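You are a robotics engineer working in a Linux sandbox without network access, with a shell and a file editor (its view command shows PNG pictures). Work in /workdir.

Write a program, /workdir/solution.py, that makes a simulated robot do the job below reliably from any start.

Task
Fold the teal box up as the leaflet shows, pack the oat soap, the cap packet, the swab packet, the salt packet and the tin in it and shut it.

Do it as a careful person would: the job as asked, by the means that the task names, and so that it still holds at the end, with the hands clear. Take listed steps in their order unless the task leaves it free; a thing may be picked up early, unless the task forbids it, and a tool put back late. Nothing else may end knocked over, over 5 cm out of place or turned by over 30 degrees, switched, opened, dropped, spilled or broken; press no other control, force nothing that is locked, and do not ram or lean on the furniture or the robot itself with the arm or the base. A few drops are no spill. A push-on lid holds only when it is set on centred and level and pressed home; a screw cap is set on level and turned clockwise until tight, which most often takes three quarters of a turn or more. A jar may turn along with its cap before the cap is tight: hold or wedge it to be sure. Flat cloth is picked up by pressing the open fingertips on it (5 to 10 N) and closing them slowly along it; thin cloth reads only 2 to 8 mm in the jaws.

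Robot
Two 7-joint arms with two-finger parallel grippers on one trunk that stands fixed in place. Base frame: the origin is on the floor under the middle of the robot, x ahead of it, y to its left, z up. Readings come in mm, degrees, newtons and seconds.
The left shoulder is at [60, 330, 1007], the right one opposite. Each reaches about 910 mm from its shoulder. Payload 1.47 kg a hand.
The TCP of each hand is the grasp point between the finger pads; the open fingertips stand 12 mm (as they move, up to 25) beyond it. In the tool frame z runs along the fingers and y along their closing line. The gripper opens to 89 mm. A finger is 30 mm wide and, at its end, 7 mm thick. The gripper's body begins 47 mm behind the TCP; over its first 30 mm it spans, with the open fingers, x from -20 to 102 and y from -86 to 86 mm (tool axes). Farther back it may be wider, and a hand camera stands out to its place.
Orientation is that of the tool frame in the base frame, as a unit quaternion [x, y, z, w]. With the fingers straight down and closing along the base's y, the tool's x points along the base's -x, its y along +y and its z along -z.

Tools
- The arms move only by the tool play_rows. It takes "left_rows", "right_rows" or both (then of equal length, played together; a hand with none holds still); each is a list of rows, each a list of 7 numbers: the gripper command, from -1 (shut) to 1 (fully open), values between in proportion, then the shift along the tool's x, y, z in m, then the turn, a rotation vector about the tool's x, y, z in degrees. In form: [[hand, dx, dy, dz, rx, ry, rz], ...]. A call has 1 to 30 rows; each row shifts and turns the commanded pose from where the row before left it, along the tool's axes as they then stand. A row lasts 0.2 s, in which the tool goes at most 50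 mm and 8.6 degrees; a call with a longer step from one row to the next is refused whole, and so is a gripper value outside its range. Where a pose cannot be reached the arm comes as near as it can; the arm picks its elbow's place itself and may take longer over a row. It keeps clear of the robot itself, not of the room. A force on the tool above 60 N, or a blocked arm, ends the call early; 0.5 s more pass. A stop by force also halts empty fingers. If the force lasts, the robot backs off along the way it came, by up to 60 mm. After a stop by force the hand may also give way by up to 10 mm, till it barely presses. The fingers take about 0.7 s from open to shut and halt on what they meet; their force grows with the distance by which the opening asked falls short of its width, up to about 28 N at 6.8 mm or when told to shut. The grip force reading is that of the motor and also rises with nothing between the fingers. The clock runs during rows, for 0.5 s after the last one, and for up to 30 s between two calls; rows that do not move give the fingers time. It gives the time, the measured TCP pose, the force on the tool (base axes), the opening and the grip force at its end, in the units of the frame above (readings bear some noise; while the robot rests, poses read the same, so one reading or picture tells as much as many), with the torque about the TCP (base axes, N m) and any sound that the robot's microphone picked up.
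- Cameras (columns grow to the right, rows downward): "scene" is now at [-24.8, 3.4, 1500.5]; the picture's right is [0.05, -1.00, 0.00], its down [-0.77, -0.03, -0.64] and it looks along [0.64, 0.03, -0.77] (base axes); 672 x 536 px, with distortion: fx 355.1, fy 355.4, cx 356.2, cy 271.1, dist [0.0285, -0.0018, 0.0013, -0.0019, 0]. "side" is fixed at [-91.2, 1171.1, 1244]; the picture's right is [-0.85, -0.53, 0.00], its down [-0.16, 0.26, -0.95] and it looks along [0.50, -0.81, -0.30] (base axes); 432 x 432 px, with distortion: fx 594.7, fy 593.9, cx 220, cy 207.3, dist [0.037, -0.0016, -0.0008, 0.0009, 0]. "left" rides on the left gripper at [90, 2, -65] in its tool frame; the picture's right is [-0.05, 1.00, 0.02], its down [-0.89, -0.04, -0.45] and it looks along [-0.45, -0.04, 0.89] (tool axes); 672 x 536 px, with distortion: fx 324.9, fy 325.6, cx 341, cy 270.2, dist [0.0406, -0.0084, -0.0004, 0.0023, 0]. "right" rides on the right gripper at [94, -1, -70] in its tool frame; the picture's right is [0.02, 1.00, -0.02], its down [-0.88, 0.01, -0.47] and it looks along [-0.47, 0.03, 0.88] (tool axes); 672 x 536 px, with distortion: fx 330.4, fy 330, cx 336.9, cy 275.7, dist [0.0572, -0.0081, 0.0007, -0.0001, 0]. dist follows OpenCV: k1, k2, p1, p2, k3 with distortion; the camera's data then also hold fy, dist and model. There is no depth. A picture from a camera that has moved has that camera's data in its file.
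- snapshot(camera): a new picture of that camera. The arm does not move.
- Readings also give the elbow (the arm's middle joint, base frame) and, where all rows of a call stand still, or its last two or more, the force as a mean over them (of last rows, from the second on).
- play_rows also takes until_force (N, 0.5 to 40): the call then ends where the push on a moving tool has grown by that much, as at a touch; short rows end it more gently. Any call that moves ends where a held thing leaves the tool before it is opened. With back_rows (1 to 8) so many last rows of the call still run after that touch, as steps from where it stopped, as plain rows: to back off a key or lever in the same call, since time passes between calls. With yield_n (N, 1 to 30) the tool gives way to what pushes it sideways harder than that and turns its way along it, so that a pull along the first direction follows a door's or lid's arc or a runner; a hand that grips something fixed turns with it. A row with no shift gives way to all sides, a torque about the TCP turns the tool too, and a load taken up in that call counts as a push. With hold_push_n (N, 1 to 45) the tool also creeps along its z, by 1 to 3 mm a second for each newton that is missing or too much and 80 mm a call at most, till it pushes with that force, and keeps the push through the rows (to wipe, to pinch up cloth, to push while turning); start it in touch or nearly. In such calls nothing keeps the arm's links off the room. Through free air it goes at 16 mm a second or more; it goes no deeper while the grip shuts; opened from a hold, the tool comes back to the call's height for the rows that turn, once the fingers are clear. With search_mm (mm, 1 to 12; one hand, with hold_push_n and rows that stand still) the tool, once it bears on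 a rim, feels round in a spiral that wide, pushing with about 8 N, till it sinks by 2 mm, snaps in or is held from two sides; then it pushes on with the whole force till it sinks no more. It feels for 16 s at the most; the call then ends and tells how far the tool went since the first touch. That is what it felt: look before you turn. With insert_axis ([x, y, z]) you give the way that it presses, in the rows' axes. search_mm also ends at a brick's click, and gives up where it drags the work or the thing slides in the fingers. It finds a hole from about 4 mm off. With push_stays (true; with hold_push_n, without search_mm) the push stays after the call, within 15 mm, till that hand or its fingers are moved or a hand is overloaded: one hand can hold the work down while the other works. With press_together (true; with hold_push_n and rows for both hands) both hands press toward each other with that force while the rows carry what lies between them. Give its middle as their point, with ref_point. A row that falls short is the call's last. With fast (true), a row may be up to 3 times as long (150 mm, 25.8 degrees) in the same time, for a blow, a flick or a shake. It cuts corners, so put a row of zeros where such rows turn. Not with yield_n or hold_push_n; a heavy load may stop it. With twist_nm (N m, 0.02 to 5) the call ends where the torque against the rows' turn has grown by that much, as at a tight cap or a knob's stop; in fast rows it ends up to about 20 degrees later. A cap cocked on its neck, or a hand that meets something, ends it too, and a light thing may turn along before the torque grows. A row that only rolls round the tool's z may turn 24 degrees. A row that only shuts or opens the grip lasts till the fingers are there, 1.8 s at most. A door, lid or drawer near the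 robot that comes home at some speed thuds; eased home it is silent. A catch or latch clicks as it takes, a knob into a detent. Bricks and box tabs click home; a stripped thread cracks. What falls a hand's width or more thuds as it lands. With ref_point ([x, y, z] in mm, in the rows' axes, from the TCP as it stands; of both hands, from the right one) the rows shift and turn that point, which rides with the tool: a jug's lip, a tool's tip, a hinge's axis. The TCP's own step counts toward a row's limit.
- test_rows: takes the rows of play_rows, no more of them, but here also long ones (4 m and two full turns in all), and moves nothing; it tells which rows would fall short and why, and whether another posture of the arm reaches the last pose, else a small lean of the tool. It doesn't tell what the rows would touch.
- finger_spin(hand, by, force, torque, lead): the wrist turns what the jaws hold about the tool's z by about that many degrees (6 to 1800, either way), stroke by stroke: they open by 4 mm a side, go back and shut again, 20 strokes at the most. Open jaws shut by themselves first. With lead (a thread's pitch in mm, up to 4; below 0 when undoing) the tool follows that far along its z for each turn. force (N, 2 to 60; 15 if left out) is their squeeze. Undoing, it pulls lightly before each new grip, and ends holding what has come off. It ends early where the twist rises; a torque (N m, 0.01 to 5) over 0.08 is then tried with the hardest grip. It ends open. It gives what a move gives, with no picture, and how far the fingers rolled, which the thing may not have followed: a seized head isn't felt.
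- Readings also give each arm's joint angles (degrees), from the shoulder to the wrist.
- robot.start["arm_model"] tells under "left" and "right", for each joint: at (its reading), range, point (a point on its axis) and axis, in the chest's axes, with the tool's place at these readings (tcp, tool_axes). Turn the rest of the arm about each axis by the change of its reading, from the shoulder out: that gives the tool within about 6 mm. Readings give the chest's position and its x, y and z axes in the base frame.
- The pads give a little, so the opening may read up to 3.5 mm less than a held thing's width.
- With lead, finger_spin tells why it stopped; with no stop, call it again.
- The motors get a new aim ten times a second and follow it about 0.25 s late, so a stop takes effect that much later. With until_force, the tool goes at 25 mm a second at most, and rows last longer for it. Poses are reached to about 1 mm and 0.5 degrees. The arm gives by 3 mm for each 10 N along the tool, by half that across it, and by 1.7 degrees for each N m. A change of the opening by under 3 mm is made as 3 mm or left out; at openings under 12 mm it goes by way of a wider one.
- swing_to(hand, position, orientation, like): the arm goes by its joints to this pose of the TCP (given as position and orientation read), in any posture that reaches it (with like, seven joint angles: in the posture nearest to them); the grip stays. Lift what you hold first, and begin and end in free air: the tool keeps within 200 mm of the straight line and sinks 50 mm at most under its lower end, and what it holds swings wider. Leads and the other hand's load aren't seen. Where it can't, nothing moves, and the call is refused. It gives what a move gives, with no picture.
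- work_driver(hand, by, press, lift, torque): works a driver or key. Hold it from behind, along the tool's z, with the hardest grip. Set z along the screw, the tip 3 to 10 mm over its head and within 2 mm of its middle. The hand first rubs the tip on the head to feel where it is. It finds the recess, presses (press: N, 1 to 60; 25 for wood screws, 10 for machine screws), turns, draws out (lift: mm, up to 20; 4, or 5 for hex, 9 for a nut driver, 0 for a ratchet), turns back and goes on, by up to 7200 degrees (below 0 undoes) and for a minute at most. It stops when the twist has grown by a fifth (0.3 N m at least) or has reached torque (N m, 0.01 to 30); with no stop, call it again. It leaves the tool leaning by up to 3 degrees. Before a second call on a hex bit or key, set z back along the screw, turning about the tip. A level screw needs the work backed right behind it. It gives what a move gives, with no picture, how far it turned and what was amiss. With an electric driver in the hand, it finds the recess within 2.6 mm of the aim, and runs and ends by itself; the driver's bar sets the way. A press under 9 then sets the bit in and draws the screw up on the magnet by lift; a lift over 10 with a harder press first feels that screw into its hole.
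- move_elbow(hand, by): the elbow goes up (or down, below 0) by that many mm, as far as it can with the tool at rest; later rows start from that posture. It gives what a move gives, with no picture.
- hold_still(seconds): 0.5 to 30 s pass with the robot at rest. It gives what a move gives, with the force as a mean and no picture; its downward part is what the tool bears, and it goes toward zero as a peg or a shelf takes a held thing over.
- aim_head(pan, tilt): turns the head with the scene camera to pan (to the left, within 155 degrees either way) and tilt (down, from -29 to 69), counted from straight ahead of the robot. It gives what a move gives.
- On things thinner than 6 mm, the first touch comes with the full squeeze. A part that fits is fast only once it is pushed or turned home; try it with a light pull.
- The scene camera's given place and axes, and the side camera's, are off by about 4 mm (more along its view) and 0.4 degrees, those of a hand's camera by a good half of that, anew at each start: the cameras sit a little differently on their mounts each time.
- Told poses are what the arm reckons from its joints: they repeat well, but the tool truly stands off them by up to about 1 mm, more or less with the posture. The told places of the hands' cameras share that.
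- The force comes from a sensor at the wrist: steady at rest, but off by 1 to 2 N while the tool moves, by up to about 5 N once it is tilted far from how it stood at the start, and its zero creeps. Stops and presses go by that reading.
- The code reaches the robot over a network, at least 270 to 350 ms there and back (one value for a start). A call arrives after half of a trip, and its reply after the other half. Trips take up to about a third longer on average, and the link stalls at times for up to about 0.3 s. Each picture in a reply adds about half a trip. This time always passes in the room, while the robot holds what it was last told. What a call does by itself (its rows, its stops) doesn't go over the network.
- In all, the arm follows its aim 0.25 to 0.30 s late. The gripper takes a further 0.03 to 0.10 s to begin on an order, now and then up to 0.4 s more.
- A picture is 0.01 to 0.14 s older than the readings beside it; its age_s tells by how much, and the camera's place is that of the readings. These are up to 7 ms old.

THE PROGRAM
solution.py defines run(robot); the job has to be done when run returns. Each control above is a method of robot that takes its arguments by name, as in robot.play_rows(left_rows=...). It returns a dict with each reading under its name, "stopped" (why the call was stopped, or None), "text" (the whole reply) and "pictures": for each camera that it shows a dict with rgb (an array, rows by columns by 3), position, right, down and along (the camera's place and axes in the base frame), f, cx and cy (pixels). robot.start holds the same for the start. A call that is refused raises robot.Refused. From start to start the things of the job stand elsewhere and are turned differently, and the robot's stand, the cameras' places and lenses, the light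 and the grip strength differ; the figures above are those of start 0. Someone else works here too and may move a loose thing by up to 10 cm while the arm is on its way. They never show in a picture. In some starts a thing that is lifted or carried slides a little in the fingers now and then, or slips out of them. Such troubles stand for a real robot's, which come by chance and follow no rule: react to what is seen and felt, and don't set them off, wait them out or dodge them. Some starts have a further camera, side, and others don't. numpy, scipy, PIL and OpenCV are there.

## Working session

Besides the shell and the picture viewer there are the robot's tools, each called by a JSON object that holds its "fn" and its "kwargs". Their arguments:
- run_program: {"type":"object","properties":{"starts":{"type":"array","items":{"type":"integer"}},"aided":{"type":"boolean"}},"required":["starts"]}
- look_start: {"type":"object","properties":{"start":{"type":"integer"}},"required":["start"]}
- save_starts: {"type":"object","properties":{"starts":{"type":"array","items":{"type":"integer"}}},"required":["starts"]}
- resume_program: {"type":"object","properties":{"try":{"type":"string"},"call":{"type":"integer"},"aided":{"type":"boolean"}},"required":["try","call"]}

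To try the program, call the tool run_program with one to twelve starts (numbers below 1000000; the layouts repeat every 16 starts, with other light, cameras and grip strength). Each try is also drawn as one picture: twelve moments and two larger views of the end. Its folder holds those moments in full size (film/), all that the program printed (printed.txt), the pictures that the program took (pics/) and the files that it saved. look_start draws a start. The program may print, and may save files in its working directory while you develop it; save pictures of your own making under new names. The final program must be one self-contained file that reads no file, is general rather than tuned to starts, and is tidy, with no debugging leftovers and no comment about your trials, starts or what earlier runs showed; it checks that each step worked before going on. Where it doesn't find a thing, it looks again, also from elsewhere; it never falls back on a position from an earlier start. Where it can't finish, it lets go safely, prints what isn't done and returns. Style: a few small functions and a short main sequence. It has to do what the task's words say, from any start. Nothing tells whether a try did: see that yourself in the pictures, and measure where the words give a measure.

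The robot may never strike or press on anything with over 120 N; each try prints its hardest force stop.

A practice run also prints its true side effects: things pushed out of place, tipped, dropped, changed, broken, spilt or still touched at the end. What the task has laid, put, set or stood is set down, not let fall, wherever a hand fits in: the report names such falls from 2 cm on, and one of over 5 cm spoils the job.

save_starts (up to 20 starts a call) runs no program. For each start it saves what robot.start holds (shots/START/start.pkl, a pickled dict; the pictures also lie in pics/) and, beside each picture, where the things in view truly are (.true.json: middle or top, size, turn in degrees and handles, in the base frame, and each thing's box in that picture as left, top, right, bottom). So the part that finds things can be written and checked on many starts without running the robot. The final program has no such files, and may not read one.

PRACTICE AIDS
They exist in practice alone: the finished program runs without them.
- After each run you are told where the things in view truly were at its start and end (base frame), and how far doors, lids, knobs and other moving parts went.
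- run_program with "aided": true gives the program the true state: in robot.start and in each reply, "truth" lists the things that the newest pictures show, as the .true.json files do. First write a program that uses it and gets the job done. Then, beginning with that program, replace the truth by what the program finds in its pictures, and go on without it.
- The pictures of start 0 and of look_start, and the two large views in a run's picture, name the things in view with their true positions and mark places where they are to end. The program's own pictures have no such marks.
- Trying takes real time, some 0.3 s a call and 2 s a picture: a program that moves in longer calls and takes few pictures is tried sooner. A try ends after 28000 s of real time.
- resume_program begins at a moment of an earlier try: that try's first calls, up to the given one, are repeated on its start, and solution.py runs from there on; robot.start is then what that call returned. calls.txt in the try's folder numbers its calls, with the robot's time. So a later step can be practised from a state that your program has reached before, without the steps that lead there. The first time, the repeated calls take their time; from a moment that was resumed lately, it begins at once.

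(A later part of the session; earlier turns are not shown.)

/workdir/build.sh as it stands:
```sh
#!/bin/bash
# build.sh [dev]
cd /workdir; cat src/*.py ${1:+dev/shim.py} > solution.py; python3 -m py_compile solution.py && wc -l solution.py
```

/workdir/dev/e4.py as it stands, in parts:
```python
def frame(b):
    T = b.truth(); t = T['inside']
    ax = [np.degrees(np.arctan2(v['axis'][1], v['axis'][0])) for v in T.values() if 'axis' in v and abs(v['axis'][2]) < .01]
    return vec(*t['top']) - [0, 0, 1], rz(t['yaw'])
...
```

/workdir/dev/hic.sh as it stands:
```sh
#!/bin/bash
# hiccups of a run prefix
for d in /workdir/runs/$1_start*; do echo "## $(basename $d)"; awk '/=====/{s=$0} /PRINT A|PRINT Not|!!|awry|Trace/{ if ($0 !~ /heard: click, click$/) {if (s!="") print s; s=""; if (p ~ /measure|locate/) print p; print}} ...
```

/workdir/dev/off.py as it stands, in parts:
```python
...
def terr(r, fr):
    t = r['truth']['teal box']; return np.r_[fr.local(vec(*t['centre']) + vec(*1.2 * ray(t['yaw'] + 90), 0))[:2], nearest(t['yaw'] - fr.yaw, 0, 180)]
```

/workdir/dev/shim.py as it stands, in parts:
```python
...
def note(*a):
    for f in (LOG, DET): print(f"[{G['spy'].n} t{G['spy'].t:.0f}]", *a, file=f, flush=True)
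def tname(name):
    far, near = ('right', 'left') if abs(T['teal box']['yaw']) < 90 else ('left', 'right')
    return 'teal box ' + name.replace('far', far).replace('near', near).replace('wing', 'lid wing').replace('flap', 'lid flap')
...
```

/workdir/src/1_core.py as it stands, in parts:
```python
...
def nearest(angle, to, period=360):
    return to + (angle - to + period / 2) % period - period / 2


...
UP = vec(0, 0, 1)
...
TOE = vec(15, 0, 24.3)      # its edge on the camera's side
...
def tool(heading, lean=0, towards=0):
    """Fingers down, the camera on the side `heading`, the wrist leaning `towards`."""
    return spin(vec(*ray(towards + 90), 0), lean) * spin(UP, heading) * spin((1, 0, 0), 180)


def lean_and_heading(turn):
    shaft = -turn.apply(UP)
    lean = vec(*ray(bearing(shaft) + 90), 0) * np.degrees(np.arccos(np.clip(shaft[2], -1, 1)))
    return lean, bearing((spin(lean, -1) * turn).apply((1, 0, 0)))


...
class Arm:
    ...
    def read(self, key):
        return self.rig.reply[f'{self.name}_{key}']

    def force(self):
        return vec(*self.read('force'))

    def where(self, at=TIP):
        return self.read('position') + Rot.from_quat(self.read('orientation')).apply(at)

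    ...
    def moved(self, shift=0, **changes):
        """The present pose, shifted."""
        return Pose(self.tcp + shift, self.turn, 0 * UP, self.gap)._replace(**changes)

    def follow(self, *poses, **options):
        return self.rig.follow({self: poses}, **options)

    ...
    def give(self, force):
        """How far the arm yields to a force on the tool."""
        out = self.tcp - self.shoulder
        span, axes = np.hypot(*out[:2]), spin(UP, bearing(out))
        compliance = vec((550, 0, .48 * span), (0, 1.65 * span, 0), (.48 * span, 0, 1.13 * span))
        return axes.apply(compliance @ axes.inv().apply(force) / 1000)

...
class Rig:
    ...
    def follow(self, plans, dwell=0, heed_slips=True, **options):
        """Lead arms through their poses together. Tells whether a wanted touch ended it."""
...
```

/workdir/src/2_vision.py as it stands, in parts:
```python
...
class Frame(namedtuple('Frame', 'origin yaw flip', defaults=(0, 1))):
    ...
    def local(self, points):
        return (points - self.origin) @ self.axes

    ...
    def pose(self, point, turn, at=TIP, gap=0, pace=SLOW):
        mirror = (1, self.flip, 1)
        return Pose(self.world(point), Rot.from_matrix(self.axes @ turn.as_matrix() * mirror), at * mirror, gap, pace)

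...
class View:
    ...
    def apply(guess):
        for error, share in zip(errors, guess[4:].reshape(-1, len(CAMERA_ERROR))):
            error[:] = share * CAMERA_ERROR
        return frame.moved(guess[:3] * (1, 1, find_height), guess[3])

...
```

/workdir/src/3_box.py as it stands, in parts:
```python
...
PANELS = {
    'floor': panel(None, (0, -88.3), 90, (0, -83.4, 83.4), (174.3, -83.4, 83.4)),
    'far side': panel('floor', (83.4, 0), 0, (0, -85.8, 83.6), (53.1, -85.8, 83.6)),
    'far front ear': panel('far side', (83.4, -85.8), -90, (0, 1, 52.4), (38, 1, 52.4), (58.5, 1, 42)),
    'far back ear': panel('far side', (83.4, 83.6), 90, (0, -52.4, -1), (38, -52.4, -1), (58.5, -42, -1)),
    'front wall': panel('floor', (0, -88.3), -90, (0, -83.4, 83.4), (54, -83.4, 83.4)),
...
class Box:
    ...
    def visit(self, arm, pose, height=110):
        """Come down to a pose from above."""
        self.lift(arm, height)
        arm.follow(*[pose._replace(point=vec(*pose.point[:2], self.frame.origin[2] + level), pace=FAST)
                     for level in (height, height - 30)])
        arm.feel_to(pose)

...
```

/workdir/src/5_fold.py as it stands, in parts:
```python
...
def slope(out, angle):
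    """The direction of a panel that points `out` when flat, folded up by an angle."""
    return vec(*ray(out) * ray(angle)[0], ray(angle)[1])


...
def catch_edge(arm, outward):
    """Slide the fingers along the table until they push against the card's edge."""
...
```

```bash
cd /workdir; dev/hic.sh 098; grep -n "=====" runs/098_start432/detail.txt; awk '/===== fold_up near side/{f=1} f{print; n++} n>75{exit}' runs/098_start432/detail.txt | cut -c1-200
```

```text
## 098_start431
[41] ===== clear_away salt packet
[47] grasp awry 52 10 room 30 [ 0.   0.  15.8] 74
[299] ===== roll_over inner wall
[303]   !! ['roll_over', 'close'] stopped in row 7 (right hand): the held thing left the tool
[525] ===== pack swab packet
[531] grasp awry 74 45 room 30 [ 0.   0.  11.1] 89
## 098_start432
[102] ===== fold_up near side
[136] measure near side 0.0 | 
[136] PRINT the near side sprang back too far. |  ['fold_up', 'check']
[195] measure near side 3.0 | 
[195] PRINT the near side sprang back too far. |  ['fold_up', 'check']
[254] measure near side 3.0 | 
[254] PRINT the near side sprang back too far. |  ['fold_up', 'check']
[314] measure near side 3.0 | 
[314] PRINT the near side sprang back too far. |  ['fold_up', 'check']
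[373] measure near side 3.0 | 
[373] PRINT the near side sprang back too far. |  ['fold_up', 'check']
[432] measure near side 3.0 | 
[432] PRINT the near side sprang back too far. |  ['fold_up', 'check']
[493] measure near side 3.0 | 
[493] PRINT the near side sprang back too far. |  ['fold_up', 'check']
[493] PRINT Not done: fold up the near side, draw near the near side, fold up the far side, fold in the near front ear, fold in the far front ear, fold in the near back ear, fold in the far back ear, square up the far si
## 098_start433
[38] ===== clear_away salt packet
[53] PRINT the jaws missed the salt packet. |  ['clear_away', 'move_thing', 'move_thing', 'pick_up']
[111] ===== fold_up near side
[144] measure near side 1.5 | 
[144] PRINT the near side sprang back too far. |  ['fold_up', 'check']
[202] measure near side 1.5 | 
[202] PRINT the near side sprang back too far. |  ['fold_up', 'check']
[600] ===== pack oat soap
[606] grasp awry 63 20 room 30 [ 0.   0.  13.9] 85
## 098_start434
[488] ===== pack oat soap
[500]   !! ['move_thing', 'carry'] stopped in row 29 (left hand): the held thing left the tool
[500]   !! ['move_thing', 'carry'] stopped in row 29 (left hand): the held thing left the tool
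[503] PRINT stopped in row 29 (left hand): the held thing left the tool. | fS=90 fBE=87 BW=31 fW=95 FL=50 nBE=92 nW=96 ['pack', 'move_thing', 'move_thing', 'carry', 'follow', 'follow']
[538] PRINT the oat soap has moved. | fS=90 fBE=87 BW=31 fW=95 FL=50 nBE=92 nW=96 ['pack', 'move_thing', 'move_thing', 'pick_up']
[568] grasp awry 63 20 room 19.2 [ 0.   0.  13.9] 85
[627] ===== pack swab packet
[631] grasp awry 36 25 room 30 [ 0.   0.  17.9] 58
## 098_start435
[545] ===== pack swab packet
[554]   !! ['move_thing', 'carry'] stopped in row 3 (right hand): the held thing left the tool
[554]   !! ['move_thing', 'carry'] stopped in row 3 (right hand): the held thing left the tool
[557] PRINT stopped in row 3 (right hand): the held thing left the tool. | fS=90 fFE=90 fBE=88 FW=90 WT=88 IW=91 FL=49 nS=90 nFE=90 ['pack', 'move_thing', 'move_thing', 'carry', 'follow', 'follow']
## 098_start436
[522] ===== pack cap packet
[532]   !! ['move_thing', 'carry'] stopped in row 10 (right hand): the held thing left the tool
[532]   !! ['move_thing', 'carry'] stopped in row 10 (right hand): the held thing left the tool
[535] PRINT stopped in row 10 (right hand): the held thing left the tool. | fS=89 fFE=90 fBE=87 FW=90 WT=88 IW=92 nS=89 nFE=90 nBE=91 ['pack', 'move_thing', 'move_thing', 'carry', 'follow', 'follow']
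[632] ===== pack tin
[642]   !! ['move_thing', 'carry'] stopped in row 30 (right hand): the held thing left the tool
[642]   !! ['move_thing', 'carry'] stopped in row 30 (right hand): the held thing left the tool
[645] PRINT stopped in row 30 (right hand): the held thing left the tool. | fS=89 fFE=90 fBE=87 FW=90 WT=88 IW=92 BW=31 fW=95 FL=50 nBE=91 ['pack', 'move_thing', 'move_thing', 'carry', 'follow', 'follow']
## 098_start438
[393] ===== fold_up flap
[426] measure flap -3.0 | fS=90 fBE=87 fW=96 FL=4 nS=90 nBE=91 nW=95
[426] PRINT the flap sprang back too far. | fS=90 fBE=87 fW=96 FL=4 nS=90 nBE=91 nW=95 ['fold_up', 'check']
## 098_start5003
1:[1 t1] ===== survey
14:[24 t56] ===== clear_away oat soap
18:[28 t70] ===== clear_away cap packet
37:[49 t113] ===== clear_away swab packet
56:[70 t154] ===== clear_away salt packet
61:[76 t166] ===== clear_away tin
79:[95 t205] ===== look_over box
83:[102 t216] ===== fold_up near side
[102 t216] ===== fold_up near side
103 t220 stand_by/settle R [ 0.6 -253.8 239.8] F[ 0.3 -0. 0.5] g89 q[12, 41, -1, 52, 0, 87, -16]  (array([0.7, 0.4, 0.1]), -0.2, 0)
105 t225 pin/visit L [52.4 41.7 86.8] F[0.5 0.5 0.2] g0 q[11, 22, 10, 116, 37, 26, 105]  (array([0.7, 0.4, 0.1]), -0.2, 0)
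106 t229 visit/feel_to L [52.2 41.4 14.4] F[0.9 0.3 0. ] g0 q[9, 31, 14, 116, 43, 18, 97]  (array([0.7, 0.4, 0.1]), -0.2, 0)
107 t232 press/bear L [50. 44.1 7. ] F[-0.7 0.2 18.9] g0 q[8, 32, 15, 116, 45, 16, 94]  (array([0.7, 0.4, 0.1]), -0.2, 0)
108 t233 press/bear L [50. 44.1 7. ] F[-0. -0.4 29. ] g0 q[7, 32, 16, 117, 46, 14, 93]  (array([0.7, 0.4, 0.1]), -0.2, 0)
[110 t233] locate 0.0 468 [ 0.2 -0.3] 0.1 err [0.5 0.7 0.1] -0.3 0
111 t238 prise/visit R [-161.2 48.8 79.9] F[0.4 0. 0.5] g0 q[32, 14, 10, 120, -2, 49, 16]  (array([0.5, 0.7, 0.1]), -0.3, 0)
112 t242 visit/feel_to R [-161.3 48.6 3.9] F[ 0.4 -0.2 0.4] g0 q[33, 23, 9, 123, -4, 38, 18]  (array([0.5, 0.7, 0.1]), -0.3, 0)
113 t243 prise/catch_edge R [-160.8 48.2 -0.6] F[0.4 0.4 1.1] g0 q[33, 23, 9, 123, -5, 37, 18]  (array([0.5, 0.7, 0.1]), -0.3, 0)
114 t244 prise/catch_edge R [-160.5 48.1 -0.7] F[-0.9 -0.5 5.7] g0 q[33, 23, 9, 123, -5, 37, 18]  (array([0.5, 0.7, 0.1]), -0.3, 0)
115 t246 catch_edge/bear R [-156.7 47.5 -0.7] F[-0.4 0.3 2.2] g0 q[33, 24, 9, 122, -5, 37, 17]  (array([0.5, 0.7, 0.1]), -0.3, 0)
116 t247 catch_edge/bear R [-152.5 46.7 -0.5] F[ 0.3 0.1 -0.1] g0 q[33, 24, 9, 121, -5, 38, 17]  (array([0.5, 0.7, 0.1]), -0.3, 0)
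117 t248 catch_edge/bear R [-151.2 46.9 -0.5] F[-5.4 -0. 3.3] g0 q[33, 25, 9, 120, -5, 39, 17]  (array([1.4, 0.2, 0.1]), -0.3, 0)
118 t250 catch_edge/bear R [-150. 46.5 -0.6] F[-7.3 0.4 3.8] g0 q[33, 25, 9, 119, -5, 39, 17]  (array([2.7, 0.7, 0.1]), -0.3, 0)
119 t252 fold_up/prise R [-141.8 45.8 16.2] F[ 0.2 -0. 0.3] g0 q[32, 24, 9, 118, -4, 41, 17]  (array([4. , 1.1, 0.1]), 0.7, 0)
120 t254 fold_up/prise R [-156.5 48.2 3.2] F[0.2 0.1 0.4] g0 q[33, 24, 9, 121, -5, 38, 17]  (array([4. , 1.1, 0.1]), 0.7, 0)
121 t255 prise/catch_edge R [-155. 49. -0.6] F[-0.3 -0.1 1.9] g0 q[33, 24, 9, 121, -5, 38, 18]  (array([4. , 1.1, 0.1]), 0.7, 0)
122 t256 prise/catch_edge R [-155. 49.1 -0.7] F[ 0.9 -0. 5.1] g0 q[33, 24, 9, 122, -5, 37, 18]  (array([4. , 1.1, 0.1]), 0.7, 0)
123 t258 catch_edge/bear R [-151.5 48.5 -0.9] F[-0.8 0.4 3.3] g0 q[33, 25, 9, 120, -5, 38, 17]  (array([4. , 1.1, 0.1]), 0.7, 0)
124 t259 catch_edge/bear R [-148.9 48. -0.5] F[-4. 0.7 3.1] g0 q[33, 25, 9, 119, -5, 39, 17]  (array([4. , 1.1, 0.1]), 0.7, 0)
125 t260 catch_edge/bear R [-148.8 48.1 -0.4] F[-8.2 -0. 4. ] g0 q[33, 25, 9, 119, -5, 40, 17]  (array([4. , 1.1, 0.1]), 0.7, 0)
126 t264 fold_up/prise R [-115.1 47.9 46.9] F[-0. -0.3 0.4] g0 q[32, 24, 9, 111, -4, 48, 16]  (array([5.4, 1.5, 0.1]), 0.7, 0)
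127 t267 fold_up/prise R [-154.7 48.1 3.5] F[0.1 0. 0.4] g0 q[32, 24, 9, 121, -5, 38, 18]  (array([4. , 1.1, 0.1]), 0.7, 0)
[129 t267] locate 0.02 195 [2.7 1.3] 0.5 err [ 1.4 -0.2  0.1] 0.2 0
130 t276 fold_up/push_over R [-62.5 -21.2 17. ] F[-0. -0.1 0.2] g0 q[27, 35, 7, 100, -5, 49, 8]  (array([ 1.4, -0.2,  0.1]), 0.2, 0)
131 t280 fold_up/push_over R [-62.9 -21.2 17.3] F[ 0. -0.4 0.2] g0 q[27, 35, 7, 100, -5, 49, 8]  (array([ 1.4, -0.2,  0.1]), 0.2, 0)
132 t283 fold_up/push_over R [-118.8 -22. 36. ] F[ 0.1 -0.2 0.4] g0 q[26, 24, 8, 114, -4, 45, 8]  (array([ 1.4, -0.2,  0.1]), 0.2, 0)
133 t285 lift/rise R [-119.7 -21.1 109.4] F[-0. -0.7 0. ] g0 q[25, 16, 9, 111, -2, 56, 7]  (array([ 1.4, -0.2,  0.1]), 0.2, 0)
135 t287 lift/rise R [-119.9 -21.4 171.1] F[ 0. -0.4 0.3] g0 q[25, 12, 9, 106, -2, 65, 7]  (array([ 1.4, -0.2,  0.1]), 0.2, 0)
[136 t287] measure near side 0.0 | 
[136 t287] PRINT A step went wrong: the near side sprang back too far. |  ['fold_up', 'check']
137 t290 withdraw/rise R [-120.1 -21.4 255.7] F[ 0.3 -0.1 0.2] g0 q[25, 10, 9, 95, -1, 78, 6]  (array([ 1.4, -0.2,  0.1]), 0.2, 0)
138 t292 park/settle R [-501.1 -400.7 305.4] F[ 0. -0.4 -0.1] g0 q[-39, -24, -2, 123, 0, 81, -40]  (array([ 1.4, -0.2,  0.1]), 0.2, 0)
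140 t295 withdraw/withdraw L [49.5 43.9 7.3] F[0.6 1.7 6.1] g0 q[8, 32, 14, 116, 44, 17, 95]  (array([0.5, 0.2, 0.1]), 0.2, 0)
141 t297 withdraw/withdraw L [49.9 44. 8.2] F[0.1 1.2 2.4] g16 q[8, 32, 14, 116, 44, 17, 96]  (array([-4.5, -0.6,  0.1]), 0.2, 0)
142 t300 withdraw/rise L [ 48.5 44.9 251.4] F[ 0.2 0.9 -0.2] g16 q[13, 8, 4, 107, 26, 48, 120]  (array([-5.3, -0.1,  0.1]), 0.2, 0)
143 t304 park/settle L [ 23.1 589.9 306.1] F[0. 0.9 0. ] g16 q[-39, -24, -1, 123, 0, 81, -40]  (array([-5.3, -0.1,  0.1]), 0.2, 0)
146 t309 stand_by/settle R [ 1.1 -138.5 239.2] F[ 0.1 -0.2 0.6] g0 q[21, 33, 1, 64, -1, 82, -6]  (array([-0.1, -1. ,  0.1]), 0.2, 0)
148 t313 stand_by/settle L [ -0.2 289.9 239.8] F[0. 0.9 0. ] g16 q[6, -17, 1, 128, 0, 69, 35]  (array([-0.1, -1. ,  0.1]), 0.2, 0)
[152 t314] locate 0.05 691 [-0.1 -1.4] 0.5 err [0.  0.4 0.1] -0.3 0
[152 t314] measure near side 0.0 | 
[155 t314] locate 0.05 694 [-0. -0.] -0.0 err [0.  0.4 0.1] -0.3 0
156 t320 stand_by/settle R [ -0.2 -140.2 239.9] F[ 0.4 -0.2 0.3] g0 q[21, 33, 1, 64, -1, 82, -6]  (array([0. , 0.4, 0.1]), -0.3, 0)
158 t323 stand_by/settle L [ 0.2 290.1 239.8] F[0.1 0.8 0. ] g16 q[6, -18, 1, 128, 0, 69, 36]  (array([0. , 0.4, 0.1]), -0.3, 0)
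[162 t324] locate 0.05 673 [0.  0.2] -0.0 err [0.  0.2 0.1] -0.3 0
163 t328 stand_by/settle R [ -0.2 -254.5 240.2] F[ 0.3 0.1 -0.1] g0 q[12, 41, 0, 51, 0, 88, -17]  (array([0. , 0.2, 0.1]), -0.3, 0)
165 t333 pin/visit L [51.4 40.5 87.6] F[0.3 0.4 0.2] g0 q[10, 21, 10, 117, 36, 26, 107]  (array([0. , 0.2, 0.1]), -0.3, 0)
166 t337 visit/feel_to L [50.9 41.5 14. ] F[ 0.5 0.7 -0.1] g0 q[8, 31, 14, 117, 42, 17, 99]  (array([0. , 0.2, 0.1]), -0.3, 0)
167 t339 press/bear L [49.2 44.3 6.9] F[-0.7 0.4 17.1] g0 q[7, 31, 16, 118, 44, 14, 96]  (array([0. , 0.2, 0.1]), -0.3, 0)
168 t341 press/bear L [49.1 44.3 7. ] F[ 0.8 -0.2 30.1] g0 q[6, 31, 18, 118, 46, 13, 94]  (array([0. , 0.2, 0.1]), -0.3, 0)
[170 t341] locate 0.01 425 [-0.4 -0.3] 0.1 err [0.4 0.5 0.1] -0.3 0
171 t346 prise/visit R [-159.7 48.8 81.1] F[ 0.4 -0.1 0.1] g0 q[32, 13, 10, 121, -2, 49, 15]  (array([0.4, 0.5, 0.1]), -0.3, 0)
172 t350 visit/feel_to R [-159.8 49.5 4. ] F[0.3 0.1 0.1] g0 q[33, 22, 9, 123, -5, 38, 17]  (array([0.4, 0.5, 0.1]), -0.3, 0)
173 t351 prise/catch_edge R [-159.2 49.1 -0.6] F[0.3 0.1 0.7] g0 q[33, 23, 9, 123, -5, 37, 17]  (array([0.4, 0.5, 0.1]), -0.3, 0)
174 t352 prise/catch_edge R [-158.9 49.2 -0.8] F[1.2 0.1 4.3] g0 q[33, 23, 9, 123, -5, 37, 17]  (array([0.4, 0.5, 0.1]), -0.3, 0)
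175 t354 catch_edge/bear R [-154.7 48.4 -0.6] F[-0.3 0.6 2.3] g0 q[33, 24, 9, 122, -5, 38, 17]  (array([0.4, 0.5, 0.1]), -0.3, 0)
176 t355 catch_edge/bear R [-151.9 48.2 -0.5] F[-3. 0.1 1.1] g0 q[33, 24, 9, 121, -5, 38, 17]  (array([0.4, 0.5, 0.1]), -0.3, 0)
177 t356 catch_edge/bear R [-150.5 48.1 -0.5] F[-7.3 0.1 4. ] g0 q[33, 24, 9, 120, -5, 39, 16]  (array([1.8, 0.9, 0.1]), -0.3, 0)
178 t358 fold_up/prise R [-143.1 48.1 16.8] F[0.1 0.3 0.1] g0 q[32, 23, 9, 119, -5, 41, 16]  (array([3.1, 1.3, 0.1]), 0.7, 0)
179 t360 fold_up/prise R [-155. 48.6 3.6] F[0.3 0.3 0.1] g0 q[33, 23, 9, 122, -5, 38, 17]  (array([3.1, 1.3, 0.1]), 0.7, 0)
180 t362 prise/catch_edge R [-154.7 49.2 -0.2] F[ 0.1 -0.2 0.2] g0 q[33, 24, 9, 122, -5, 38, 17]  (array([3.1, 1.3, 0.1]), 0.7, 0)
181 t363 prise/catch_edge R [-154.3 49.2 -0.8] F[0.9 0.1 3.9] g0 q[33, 24, 9, 122, -5, 37, 17]  (array([3.1, 1.3, 0.1]), 0.7, 0)
182 t364 catch_edge/bear R [-149.8 48. -0.9] F[-0.6 0.3 1.7] g0 q[33, 24, 9, 121, -5, 38, 17]  (array([3.1, 1.3, 0.1]), 0.7, 0)
183 t365 catch_edge/bear R [-149.9 48.1 -0.8] F[-7.3 -0.6 4.9] g0 q[33, 25, 9, 120, -5, 39, 17]  (array([3.1, 1.3, 0.1]), 0.7, 0)
184 t366 catch_edge/bear R [-149.6 48.1 -0.7] F[-9.1 -0.1 5.8] g0 q[32, 25, 9, 120, -5, 39, 16]  (array([3.1, 1.3, 0.1]), 0.7, 0)
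185 t370 fold_up/prise R [-116.1 47.2 46.9] F[ 0.1 0. -0.3] g0 q[32, 24, 9, 112, -4, 48, 15]  (array([4. , 0.8, 0.1]), 0.7, 0)
186 t374 fold_up/prise R [-154. 49. 3.8] F[0.3 0.1 0. ] g0 q[32, 23, 9, 122, -5, 38, 17]  (array([4. , 0.8, 0.1]), 0.7, 0)
[188 t374] locate 0.23 201 [3.8 0.8] 0.6 err [0.2 0.1 0.1] 0.0 0
189 t382 fold_up/push_over R [-60.9 -21.2 17.7] F[0.1 0.3 0. ] g0 q[27, 35, 7, 100, -5, 49, 7]  (array([0.2, 0.1, 0.1]), 0.0, 0)
190 t386 fold_up/push_over R [-60.9 -21.2 17.8] F[ 0. 0.1 -0.1] g0 q[27, 35, 7, 100, -5, 49, 7]  (array([0.2, 0.1, 0.1]), 0.0, 0)
191 t389 fold_up/push_over R [-118.3 -20.6 36.4] F[ 0.4 0. -0.1] g0 q[26, 24, 8, 114, -4, 45, 7]  (array([0.2, 0.1, 0.1]), 0.0, 0)
192 t391 lift/rise R [-118.4 -20.7 109.9] F[ 0.2 -0. -0.8] g0 q[25, 16, 9, 111, -3, 56, 6]  (array([0.2, 0.1, 0.1]), 0.0, 0)
194 t393 lift/rise R [-117.7 -20.3 169.7] F[ 0.2 -0. -0.4] g0 q[25, 13, 9, 106, -2, 65, 6]  (array([0.2, 0.1, 0.1]), 0.0, 0)
[195 t393] measure near side 3.0 | 
[195 t393] PRINT A step went wrong: the near side sprang back too far. |  ['fold_up', 'check']
```

View /workdir/runs/098_start432/film.png

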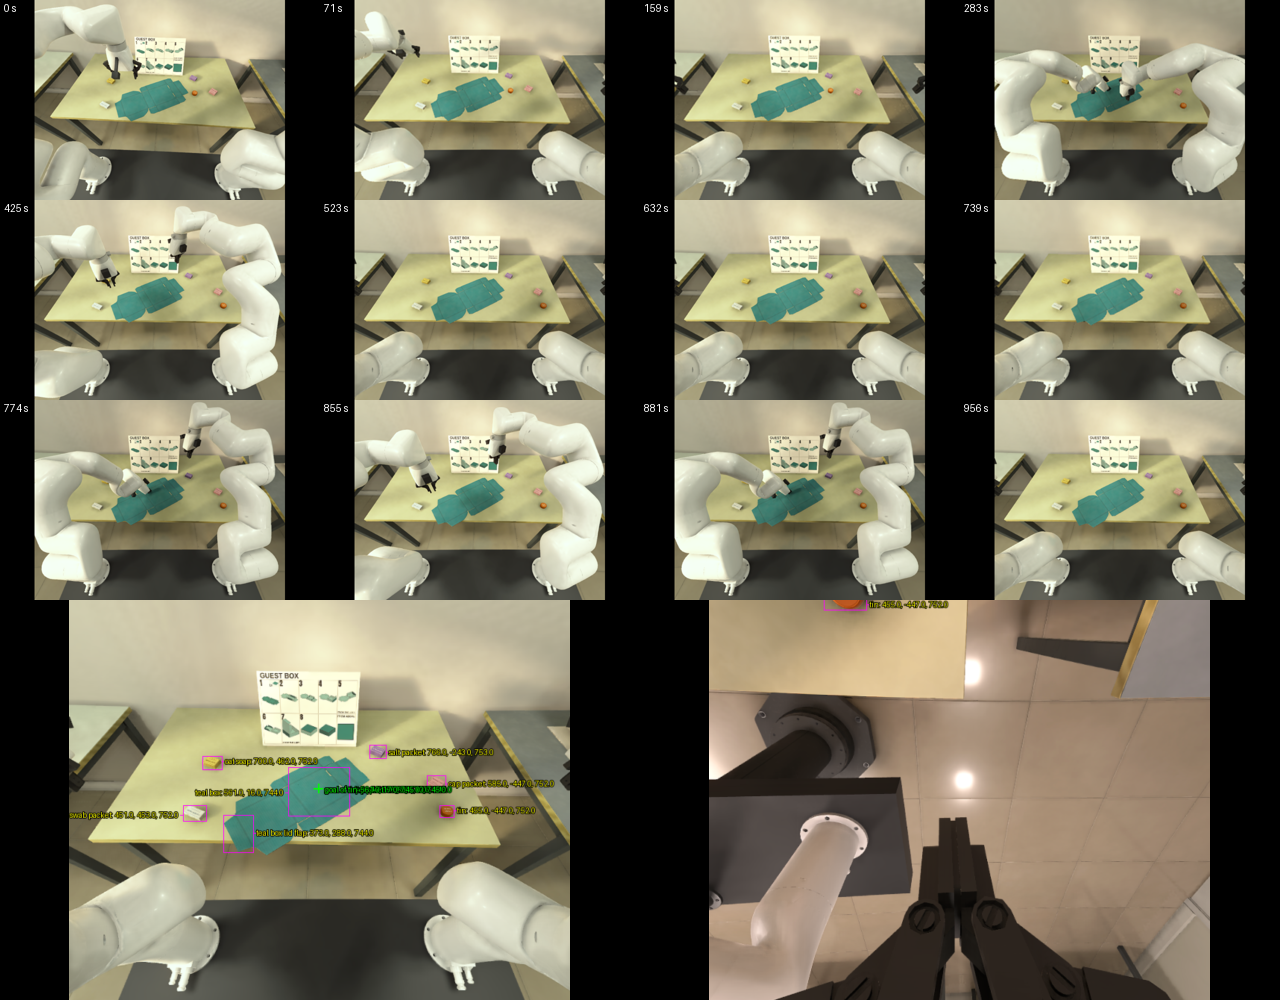

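```bash
cd /workdir && cat dev/shim.py; for d in runs/0{7,8,9}*_start*; do [ -f $d/log.txt ] && { n=$(grep -B1 "PRINT.*sprang back" $d/log.txt | grep -E "measure (near side|far side|far wing|near wing|flap|front wall) -?[0-9]\.|measure (near side|far side|far wing|near wing|flap|front wall) -?[12][0-9]\." | awk '{printf "%s_%s:%s ", $4,$5,$6}'); m=$(grep -c "PRINT.*did not catch" $d/log.txt); [ -n "$n" -o "$m" != 0 ] && echo "$(basename $d) $n nocatch=$m"; }; done; ls runs | grep -c -E "^0(7|8|9)"
```

```text
# ===== dev shim
import pickle, traceback, sys, os
np.set_printoptions(suppress=True, precision=1, linewidth=250, legacy='1.25')
LOG = open('log.txt', 'w'); DET = open('detail.txt', 'w'); T = {}; REC = []; G = {}
def note(*a):
    for f in (LOG, DET): print(f"[{G['spy'].n} t{G['spy'].t:.0f}]", *a, file=f, flush=True)
def tname(name):
    far, near = ('right', 'left') if abs(T['teal box']['yaw']) < 90 else ('left', 'right')
    return 'teal box ' + name.replace('far', far).replace('near', near).replace('wing', 'lid wing').replace('flap', 'lid flap')
def tangles(): return {n: T[tname(n)]['now'] for n in PANELS if T and tname(n) in T}
AB = {'far side': 'fS', 'near side': 'nS', 'far front ear': 'fFE', 'near front ear': 'nFE', 'far back ear': 'fBE', 'near back ear': 'nBE', 'front wall': 'FW', 'wall top': 'WT', 'inner wall': 'IW', 'back wall': 'BW', 'lid': 'LID', 'far wing': 'fW', 'near wing': 'nW', 'flap': 'FL'}
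def tstr(fresh=False): return ' '.join(f"{AB[n]}={a:.0f}" + ('' if T[tname(n)]['n'] >= G['spy'].n - 3 else '?') for n, a in tangles().items() if abs(a) > 1.5 and T[tname(n)]['n'] >= G['spy'].n - 3 * (not fresh))
def terr(fr):
    if not T: return fr.origin, round(fr.yaw, 1)
    t = T['teal box']; return fr.local(vec(*t['centre']) + vec(*1.2 * ray(t['yaw'] + 90), 0)), round(nearest(t['yaw'] - fr.yaw, 0, 180), 1), t['tilt']
class Spy:
    def __init__(s, r): s.r, s.n, s.t, s.start, s.Refused = r, 0, 0, r.start, r.Refused; s.take(r.start)
    def take(s, rep):
        s.t = rep.get('t', s.t)
        for t in rep.get('truth', []): T[t['name']] = dict(t, n=s.n)
    def __getattr__(s, k):
        def call(**kw):
            rep = getattr(s.r, k)(**kw); s.n += 1; s.take(rep)
            who = [f.name for f in traceback.extract_stack()[:-1] if f.name not in ('follow', 'run', '<module>', 'call', '<listcomp>', '<lambda>', 'w', '_run_code', '_run_module_as_main')][-2:]
            if k == 'snapshot':
                p = dict(rep['pictures'][kw['camera']]); p['rgb'] = cv2.imencode('.png', p['rgb'])[1]
                REC.append(dict(n=s.n, who=who, cam=kw['camera'], pic=p, truth=dict(T), box=G.get('box') and (tuple(G['box'].frame), dict(G['box'].angles)), site=G.get('box') and [dict(x) if isinstance(x, dict) else tuple(x) for x in G['box'].site], reply={a: b for a, b in G['rig'].reply.items() if a not in ('pictures', 'truth', 'text')}))
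                return rep
            extra = [l for l in rep['text'].split('\n') if not l.startswith(('t:', 'left_', 'right_', 'chest', 'head pan')) and 'joints allow' not in l and 'changed by as much' not in l and 'stops so far' not in l]
            if extra and k == 'play_rows' and not ('until_force' in kw and rep['stopped']): note('  !!', who, ' '.join(extra)[:260])
            b = G.get('box'); o = ''
            for h in ('left', 'right'):
                if h + '_rows' in kw or kw.get('hand') == h:
                    p = rep[h + '_position'] + Rot.from_quat(rep[h + '_orientation']).apply(TIP); F = vec(*rep[h + '_force'])
                    if b: p, F = b.frame.local(p), F @ b.frame.axes
                    o += f" {h[0].upper()} {p} F{F} g{rep[h + '_finger_gap']:.0f} q{[round(q) for q in rep[h + '_joint angles']]}"
            if o: print(s.n, f't{s.t:.0f}', '/'.join(who), ' '.join(o.split()), tstr(True), terr(b.frame) if b and T else '', file=DET, flush=True)
            return rep
        return call
def print(*a, **k):
    if 'file' in k: __import__('builtins').print(*a, **k)
    else: note('PRINT', *a, '|', tstr(), sys.exc_info()[2] and [f.name for f in traceback.extract_tb(sys.exc_info()[2]) if f.name != 'w'][1:] or ''); __import__('builtins').print(*a)
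def after(owner, name, f):
    g = owner[name] if isinstance(owner, dict) else getattr(owner, name)
    def w(*a, **k):
        r = g(*a, **k); f(r, *a); return r
    w.__name__ = name
    owner.__setitem__(name, w) if isinstance(owner, dict) else setattr(owner, name, w)
GL = globals()
after(GL, 'align', lambda r, v, i, f, *a: G.update(al=(r[1], f.local(r[0].origin)[:2], round(r[0].yaw - f.yaw, 1), 'err', *terr(r[0]))))
after(GL, 'overflow', lambda r, *a: note('locate', round(r, 2), *G['al']))
after(Box, 'measure', lambda r, b, name, v: note('measure', name, r, '|', tstr()))
after(GL, 'find_thing', lambda r, b, name: note('found', name, round(r[1].score, 2), r[1].frame.origin - T[name]['centre'] if T else '', b.frame.local(r[1].frame.origin), round(r[1].frame.yaw - b.frame.yaw)))
after(GL, 'pick_up', lambda r, arm, t, p, w: note('grip', t.name, 'est', round(w, 1), 'asked', round(arm.gap, 1), 'gap', arm.read('finger_gap'), 'N', arm.read('grasp_force'), T and ('s', round(min(T[t.name]['size'][:2], key=lambda s: abs(s - w)) - arm.gap, 1))))
after(GL, 'choose_grasp', lambda r, *a: G.update(gr=r))
after(GL, 'free_slot', lambda r, *a: G.update(sl=r))
_mt = move_thing
def move_thing(b, arm, t, ar, g, slot=None):
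    if g.awry or g.room < 12: note('grasp awry', round(g.width), g.awry, 'room', round(g.room, 1), g.pose.at, round(g.pose.gap))
    if slot: note('slot', *slot)
    _mt(b, arm, t, ar, g, slot)
after(GL, 'survey', lambda b, rig: (G.update(box=b), note('survey', b.frame, terr(b.frame), b.site.table)))
after(Rig, '__init__', lambda r, rig, robot: G.update(rig=rig))
_persist, _run = persist, run
def persist(robot, step, recover):
    if hasattr(step, 'func'): note('=====', step.func.__name__, *step.args[1:])
    return _persist(robot, step, recover)
def finish():
    G['rig'].look('scene'); note('END', tstr()); pickle.dump((REC, G['rig'].camera_errors, G['rig'].colour_gains), open('rec.pkl', 'wb'))
def run(robot):
    G['spy'] = robot = Spy(robot)
    try: _run(robot)
    except Exception: note(traceback.format_exc()[-700:], tstr())
    finish()
071_start207  nocatch=2
076_start208 near_side:1.5  nocatch=0
076_start220 flap_-15.0:|  nocatch=0
078_start220 flap_-15.0:|  nocatch=0
089_start400 near_side:3.0  nocatch=0
089_start401 near_side:6.0  nocatch=0
090_start411 near_side:7.5  nocatch=0
090_start414 near_side:3.0  nocatch=0
094_start423 near_side:0.0  nocatch=0
096_start5005 far_wing:-1.5 flap_-15.0:|  nocatch=0
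098_start432 near_side:0.0 near_side:3.0 near_side:3.0 near_side:3.0 near_side:3.0 near_side:3.0 near_side:3.0  nocatch=0
098_start433 near_side:1.5 near_side:1.5  nocatch=0
098_start438 flap_-3.0:|  nocatch=0
124
```

```bash
cd /workdir && awk '/===== fold_up near side/{f=1} /===== draw_near/{exit} f' runs/098_start433/detail.txt | grep -E "catch_edge/bear|fold_up/prise|press/bear|push_over" | sed 's/ g0 q\[[^]]*\]//; s/(array//' | cut -c1-150
```

```text
116 t233 press/bear L [47.3 44.2 8.7] F[ 0.6 -3.3 14.5]  ([-0.7,  1.5, -0.6]), -0.2, 0)
117 t234 press/bear L [47. 44.4 8.6] F[-0.8 0.3 25.6]  ([-1.7,  1.3, -0.6]), -0.2, 0)
124 t247 catch_edge/bear R [-155.6 46.8 -0.2] F[-2.4 0.6 4.2]  ([ 0.4,  1. , -0.6]), -0.3, 0)
125 t248 catch_edge/bear R [-151.6 45.5 -0.3] F[-2.8 0.8 1.1]  ([ 0.4,  1. , -0.6]), -0.3, 0)
126 t249 catch_edge/bear R [-151.5 45.5 -0.2] F[-9.6 -0.4 6.3]  ([ 1.3,  1.3, -0.6]), -0.3, 0)
127 t252 fold_up/prise R [-148.7 44.9 13.8] F[-6.6 0.2 -0.9] nS=15 ([ 2.3,  1.5, -0.6]), -0.3, 0)
128 t254 fold_up/prise R [-156.4 49.1 4.6] F[ 0.1 0.2 -0.2]  ([ 2.3,  1.5, -0.6]), -0.3, 0)
131 t258 catch_edge/bear R [-152.5 47.6 -0.5] F[-2.4 0.3 4.4]  ([ 2.3,  1.5, -0.6]), -0.3, 0)
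132 t259 catch_edge/bear R [-150.6 46.5 -0.2] F[-5.1 -0.1 2.4]  ([ 2.3,  1.5, -0.6]), 0.7, 0)
133 t260 catch_edge/bear R [-150.5 46.5 -0.2] F[-11.6 -0.3 6.9]  ([ 2.3,  1.5, -0.6]), 0.7, 0)
134 t264 fold_up/prise R [-118.4 46.1 46.5] F[-0. -0.2 -0.3]  ([ 2.5,  0.5, -0.6]), 0.7, 0)
135 t268 fold_up/prise R [-155.9 49. 4.4] F[-0.1 0.1 0.2]  ([ 2.5,  0.5, -0.6]), 0.7, 0)
138 t276 fold_up/push_over R [-62. -20.8 17.4] F[-0.1 -0. 0.1]  ([ 0.4,  0.8, -0.6]), -0.0, 0)
139 t280 fold_up/push_over R [-62.1 -20.8 17.5] F[ 0. -0.2 0. ]  ([ 0.4,  0.8, -0.6]), -0.0, 0)
140 t283 fold_up/push_over R [-118.3 -20.7 36. ] F[-0.4 -0.1 -0.2]  ([ 0.4,  0.8, -0.6]), -0.0, 0)
175 t340 press/bear L [48.7 43.9 8.7] F[ 0.7 -2.2 14.6]  ([-0.1,  1.5, -0.6]), -0.1, 0)
176 t341 press/bear L [48.5 44. 8.6] F[ 0.4 -1.3 24.9]  ([-0.1,  1.5, -0.6]), -0.1, 0)
183 t355 catch_edge/bear R [-155. 48.3 -0.4] F[-2.7 0.6 4.6]  ([ 0.1,  1.8, -0.6]), -0.2, 0)
184 t356 catch_edge/bear R [-151.7 48.4 -0.3] F[-2.6 0.5 2.7]  ([ 0.1,  1.8, -0.6]), -0.2, 0)
185 t358 catch_edge/bear R [-151.6 48.2 -0.2] F[-8.3 0.5 3.9]  ([ 0.1,  1.8, -0.6]), -0.2, 0)
186 t360 fold_up/prise R [-143.3 47.6 16.7] F[ 0. -0.2 -0.1]  ([ 2.2,  1.3, -0.6]), 0.8, 0)
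187 t362 fold_up/prise R [-155.7 49.3 3.5] F[ 0.2 -0.4 0.1]  ([ 2.2,  1.3, -0.6]), 0.8, 0)
190 t365 catch_edge/bear R [-151.3 48.6 -0.1] F[-3.1 0.3 5.7]  ([ 2. ,  2.3, -0.6]), 0.8, 0)
191 t367 catch_edge/bear R [-150.9 48.4 -0.2] F[-7.3 0.6 3.7]  ([ 2. ,  2.3, -0.6]), 0.8, 0)
192 t371 fold_up/prise R [-116.7 47.7 47.4] F[ 0.3 -0. 0.1]  ([ 2. ,  2.3, -0.6]), 0.8, 0)
193 t374 fold_up/prise R [-154.5 48.9 3.6] F[ 0.1 -0.6 0.3]  ([ 2. ,  2.3, -0.6]), 0.8, 0)
196 t382 fold_up/push_over R [-60.6 -21.5 17.6] F[-0.1 -0.1 0.2]  ([ 0. ,  1. , -0.6]), -0.0, 0)
197 t387 fold_up/push_over R [-60.6 -21.5 17.7] F[ 0. -0.2 0.2]  ([ 0. ,  1. , -0.6]), -0.0, 0)
198 t389 fold_up/push_over R [-116.9 -21.5 36.2] F[ 0.1 -0.4 0.3]  ([ 0. ,  1. , -0.6]), -0.0, 0)
233 t445 press/bear L [48.7 44.9 8.2] F[ 2.1 -1.9 15.9]  ([-0.7,  0.9, -0.6]), -0.3, 0)
234 t447 press/bear L [48.6 45. 8.1] F[-2.6 0.2 27.8]  ([-0.7,  0.9, -0.6]), -0.3, 0)
241 t460 catch_edge/bear R [-156.7 47.5 -0.4] F[-1.5 -0.1 2.6]  ([ 0.5,  1.5, -0.6]), -0.4, 0)
242 t461 catch_edge/bear R [-151.7 46.6 -0.2] F[-1.9 -0.4 2.2]  ([ 0.5,  1.5, -0.6]), -0.4, 0)
243 t462 catch_edge/bear R [-150.8 46.4 -0.2] F[-8.9 1.3 5.1]  ([ 1.5,  1.7, -0.6]), -0.4, 0)
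244 t464 fold_up/prise R [-143.6 46.2 16.7] F[ 0.2 -0.3 -0.3]  ([ 2.6,  1. , -0.6]), 0.6, 0)
245 t466 fold_up/prise R [-155.1 49.5 5.2] F[ 0.5 -0.2 0.1]  ([ 2.6,  1. , -0.6]), 0.6, 0)
248 t470 catch_edge/bear R [-151.9 48.8 -0.5] F[-2.1 0.5 4.1]  ([ 2.6,  1. , -0.6]), 0.6, 0)
249 t471 catch_edge/bear R [-150.4 47.7 -0.3] F[-6.6 -0.8 3.6]  ([ 2.6,  1. , -0.6]), 0.6, 0)
250 t472 catch_edge/bear R [-150.1 47.6 -0.3] F[-8.4 1.6 3.6]  ([ 2.6,  1. , -0.6]), 0.6, 0)
251 t476 fold_up/prise R [-117.7 47.9 46.7] F[-2.6 -0.1 1.5] nS=67 ([ 3.6,  1.2, -0.6]), 0.6, 0)
252 t480 fold_up/prise R [-155.1 49.1 5. ] F[ 0.4 -0.3 -0.1] nS=32 ([ 3.6,  1.2, -0.6]), 0.6, 0)
255 t488 fold_up/push_over R [-62.1 -20.1 21.6] F[-3.4 -1.3 7.2] nS=151 nFE=-30 nBE=-30 ([ 0.3,  0.4, -0.6]), -0.2, 0)
256 t493 fold_up/push_over R [-62. -20.2 20.8] F[-2.8 -0.9 5.5] nS=152 nFE=-38 nBE=-37 ([ 0.3,  0.4, -0.6]), -0.2, 0)
257 t496 fold_up/push_over R [-118.9 -20.4 36.9] F[ 0.5 -0.4 0.3] nS=89 nFE=-17 nBE=-17 ([ 0.3,  0.4, -0.6]), -0.2, 0)
```

```bash
cd /workdir && cat > tmp/c.py <<'EOF'
arm = box.front; out = 180; length = PANELS['near side'].length; corner = TOE
def st(tag):
    p = box.frame.local(arm.where(corner)); F = arm.force() @ box.frame.axes
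    sh = -Rot.from_quat(arm.read('orientation')).apply(UP) @ box.frame.axes
    hd = lean_and_heading(Rot.from_quat(arm.read('orientation')))[1] - box.frame.yaw
    note(tag, np.round(p, 2).tolist(), 'F', F, 'lean', np.degrees(sh[:2]), 'hd', round(nearest(hd, 0), 1), 'pin', box.frame.local(box.rear.where(TOE)), box.rear.force() @ box.frame.axes, 'nS', T[tname('near side')]['now'], T[tname('near side')]['n'] == robot.n, terr(box.frame)[:2])
def trial(lean, y, angles, push=10):
    def beside(a, clear=14):
        return box.pose(hinge + (length + clear) * slope(out, a), tool(0, lean, 0), corner)
    def rub(a):
        along, across = (box.frame.axes @ slope(out, a + quarter) for quarter in (0, 90))
        return arm.moved(pivot + length * along - arm.give(push * along - across) - arm.tcp)
    hinge = PANELS['near side'].hinge + (0, y, 0)
    note('--- trial', lean, y, push)
    box.visit(arm, beside(3, 9), 60)
    outward = box.frame.axes @ slope(out, 0)
    catch_edge(arm, outward); st('caught')
    pivot = arm.tcp + arm.give(arm.force()) - length * outward
    for a in angles:
        arm.follow(*map(rub, np.atleast_1d(a)), dwell=.4); st(a)
    arm.follow(beside(8), beside(3, 9))
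trial(3, 50, (0, .7, 1.4, 2.1, 3, 5))
trial(3, 50, ((0, 3, 7),))
trial(1, 50, (0, .7, 1.4, 2.1, 3, 5))
trial(1, 50, ((0, 3, 7),))
EOF
python3 dev/res.py 098_start432 110 tmp/c.py
```

```text
1512 solution.py
```

{"fn": "resume_program", "kwargs": {"try": "098_start432", "call": 110, "aided": true}}

```text
start 432: the program ran to its end; ended at 314 s after 53 calls; force stops 0; side effects: guest box is still touched; picture: runs/099_start432/film.png
truly, at the start (base frame, mm): teal box middle [584.0, 24.0, 744.0], turned 27.0 degrees; oat soap middle [700.0, 462.0, 752.0], turned 68.0 degrees; teal box inside top [583.0, 25.0, 745.0], turned 27.0 degrees; cap packet middle [617.0, -381.0, 752.0], turned -132.0 degrees; swab packet middle [457.0, 432.0, 752.0], turned 65.0 degrees; salt packet middle [766.0, -243.0, 753.0], turned 56.0 degrees; tin middle [596.0, -233.0, 752.0], turned 86.0 degrees; teal box left lid wing middle [389.0, 181.0, 744.0], turned to 0.0 degrees (shut 90.0, open 0.0); teal box lid middle [481.0, 224.0, 744.0], turned to 0.0 degrees (shut 90.0, open 0.0); teal box left back ear middle [434.0, 75.0, 744.0], turned to 0.0 degrees (shut 90.0, open 0.0); teal box lid flap middle [432.0, 319.0, 744.0], turned to 0.0 degrees (shut 90.0, open 0.0); teal box back wall middle [531.0, 126.0, 744.0], turned to -0.0 degrees (shut 90.0, open 0.0); teal box right lid wing middle [569.0, 274.0, 744.0], turned to 0.0 degrees (shut 90.0, open 0.0); teal box right back ear middle [630.0, 176.0, 744.0], turned to 0.0 degrees (shut 90.0, open 0.0); teal box left side middle [485.0, -26.0, 744.0], turned to -0.0 degrees (shut 90.0, open 0.0); teal box right side middle [682.0, 75.0, 744.0], turned to -0.0 degrees (shut 90.0, open 0.0)
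truly, at the end (base frame, mm): teal box middle [589.0, 28.0, 744.0], turned 29.0 degrees; oat soap middle [700.0, 462.0, 752.0], turned 68.0 degrees; teal box inside top [588.0, 30.0, 745.0], turned 29.0 degrees; cap packet middle [585.0, -447.0, 752.0], turned -132.0 degrees; swab packet middle [451.0, 453.0, 752.0], turned 66.0 degrees; salt packet middle [766.0, -243.0, 753.0], turned 56.0 degrees; tin middle [455.0, -447.0, 752.0], turned 85.0 degrees; teal box left side middle [492.0, -24.0, 744.0], turned to 0.1 degrees (shut 90.0, open 0.0); teal box back wall middle [534.0, 129.0, 744.0], turned to 0.1 degrees (shut 90.0, open 0.0); teal box left back ear middle [438.0, 75.0, 744.0], turned to 0.0 degrees (shut 90.0, open 0.0); teal box right back ear middle [631.0, 181.0, 744.0], turned to 0.1 degrees (shut 90.0, open 0.0); teal box right side middle [686.0, 81.0, 744.0], turned to 0.1 degrees (shut 90.0, open 0.0); teal box lid middle [481.0, 226.0, 744.0], turned to -0.1 degrees (shut 90.0, open 0.0); teal box left front ear middle [546.0, -124.0, 744.0], turned to -0.0 degrees (shut 90.0, open 0.0); teal box front wall middle [643.0, -72.0, 744.0], turned to 0.0 degrees (shut 90.0, open 0.0); teal box right lid wing middle [568.0, 278.0, 744.0], turned to 0.0 degrees (shut 90.0, open 0.0)
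truly, parts that move: teal box left lid wing turns from 90 (shut) to 0 (open) degrees: 0 at the start, 0 to 0 on the way, 0 at the end; teal box lid turns from 90 (shut) to 0 (open) degrees: 0 at the start, -0.1 to 0 on the way, -0.1 at the end; teal box left back ear turns from 90 (shut) to 0 (open) degrees: 0 at the start, 0 to 0 on the way, 0 at the end; teal box lid flap turns from 90 (shut) to 0 (open) degrees: 0 at the start, 0 to 0 on the way, 0 at the end; teal box back wall turns from 90 (shut) to 0 (open) degrees: -0 at the start, -0 to 0.1 on the way, 0.1 at the end; teal box right lid wing turns from 90 (shut) to 0 (open) degrees: 0 at the start, 0 to 0 on the way, 0 at the end; teal box right back ear turns from 90 (shut) to 0 (open) degrees: 0 at the start, 0 to 0.1 on the way, 0.1 at the end; teal box left side turns from 90 (shut) to 0 (open) degrees: -0 at the start, -0 to 7.5 on the way, 0.1 at the end
```

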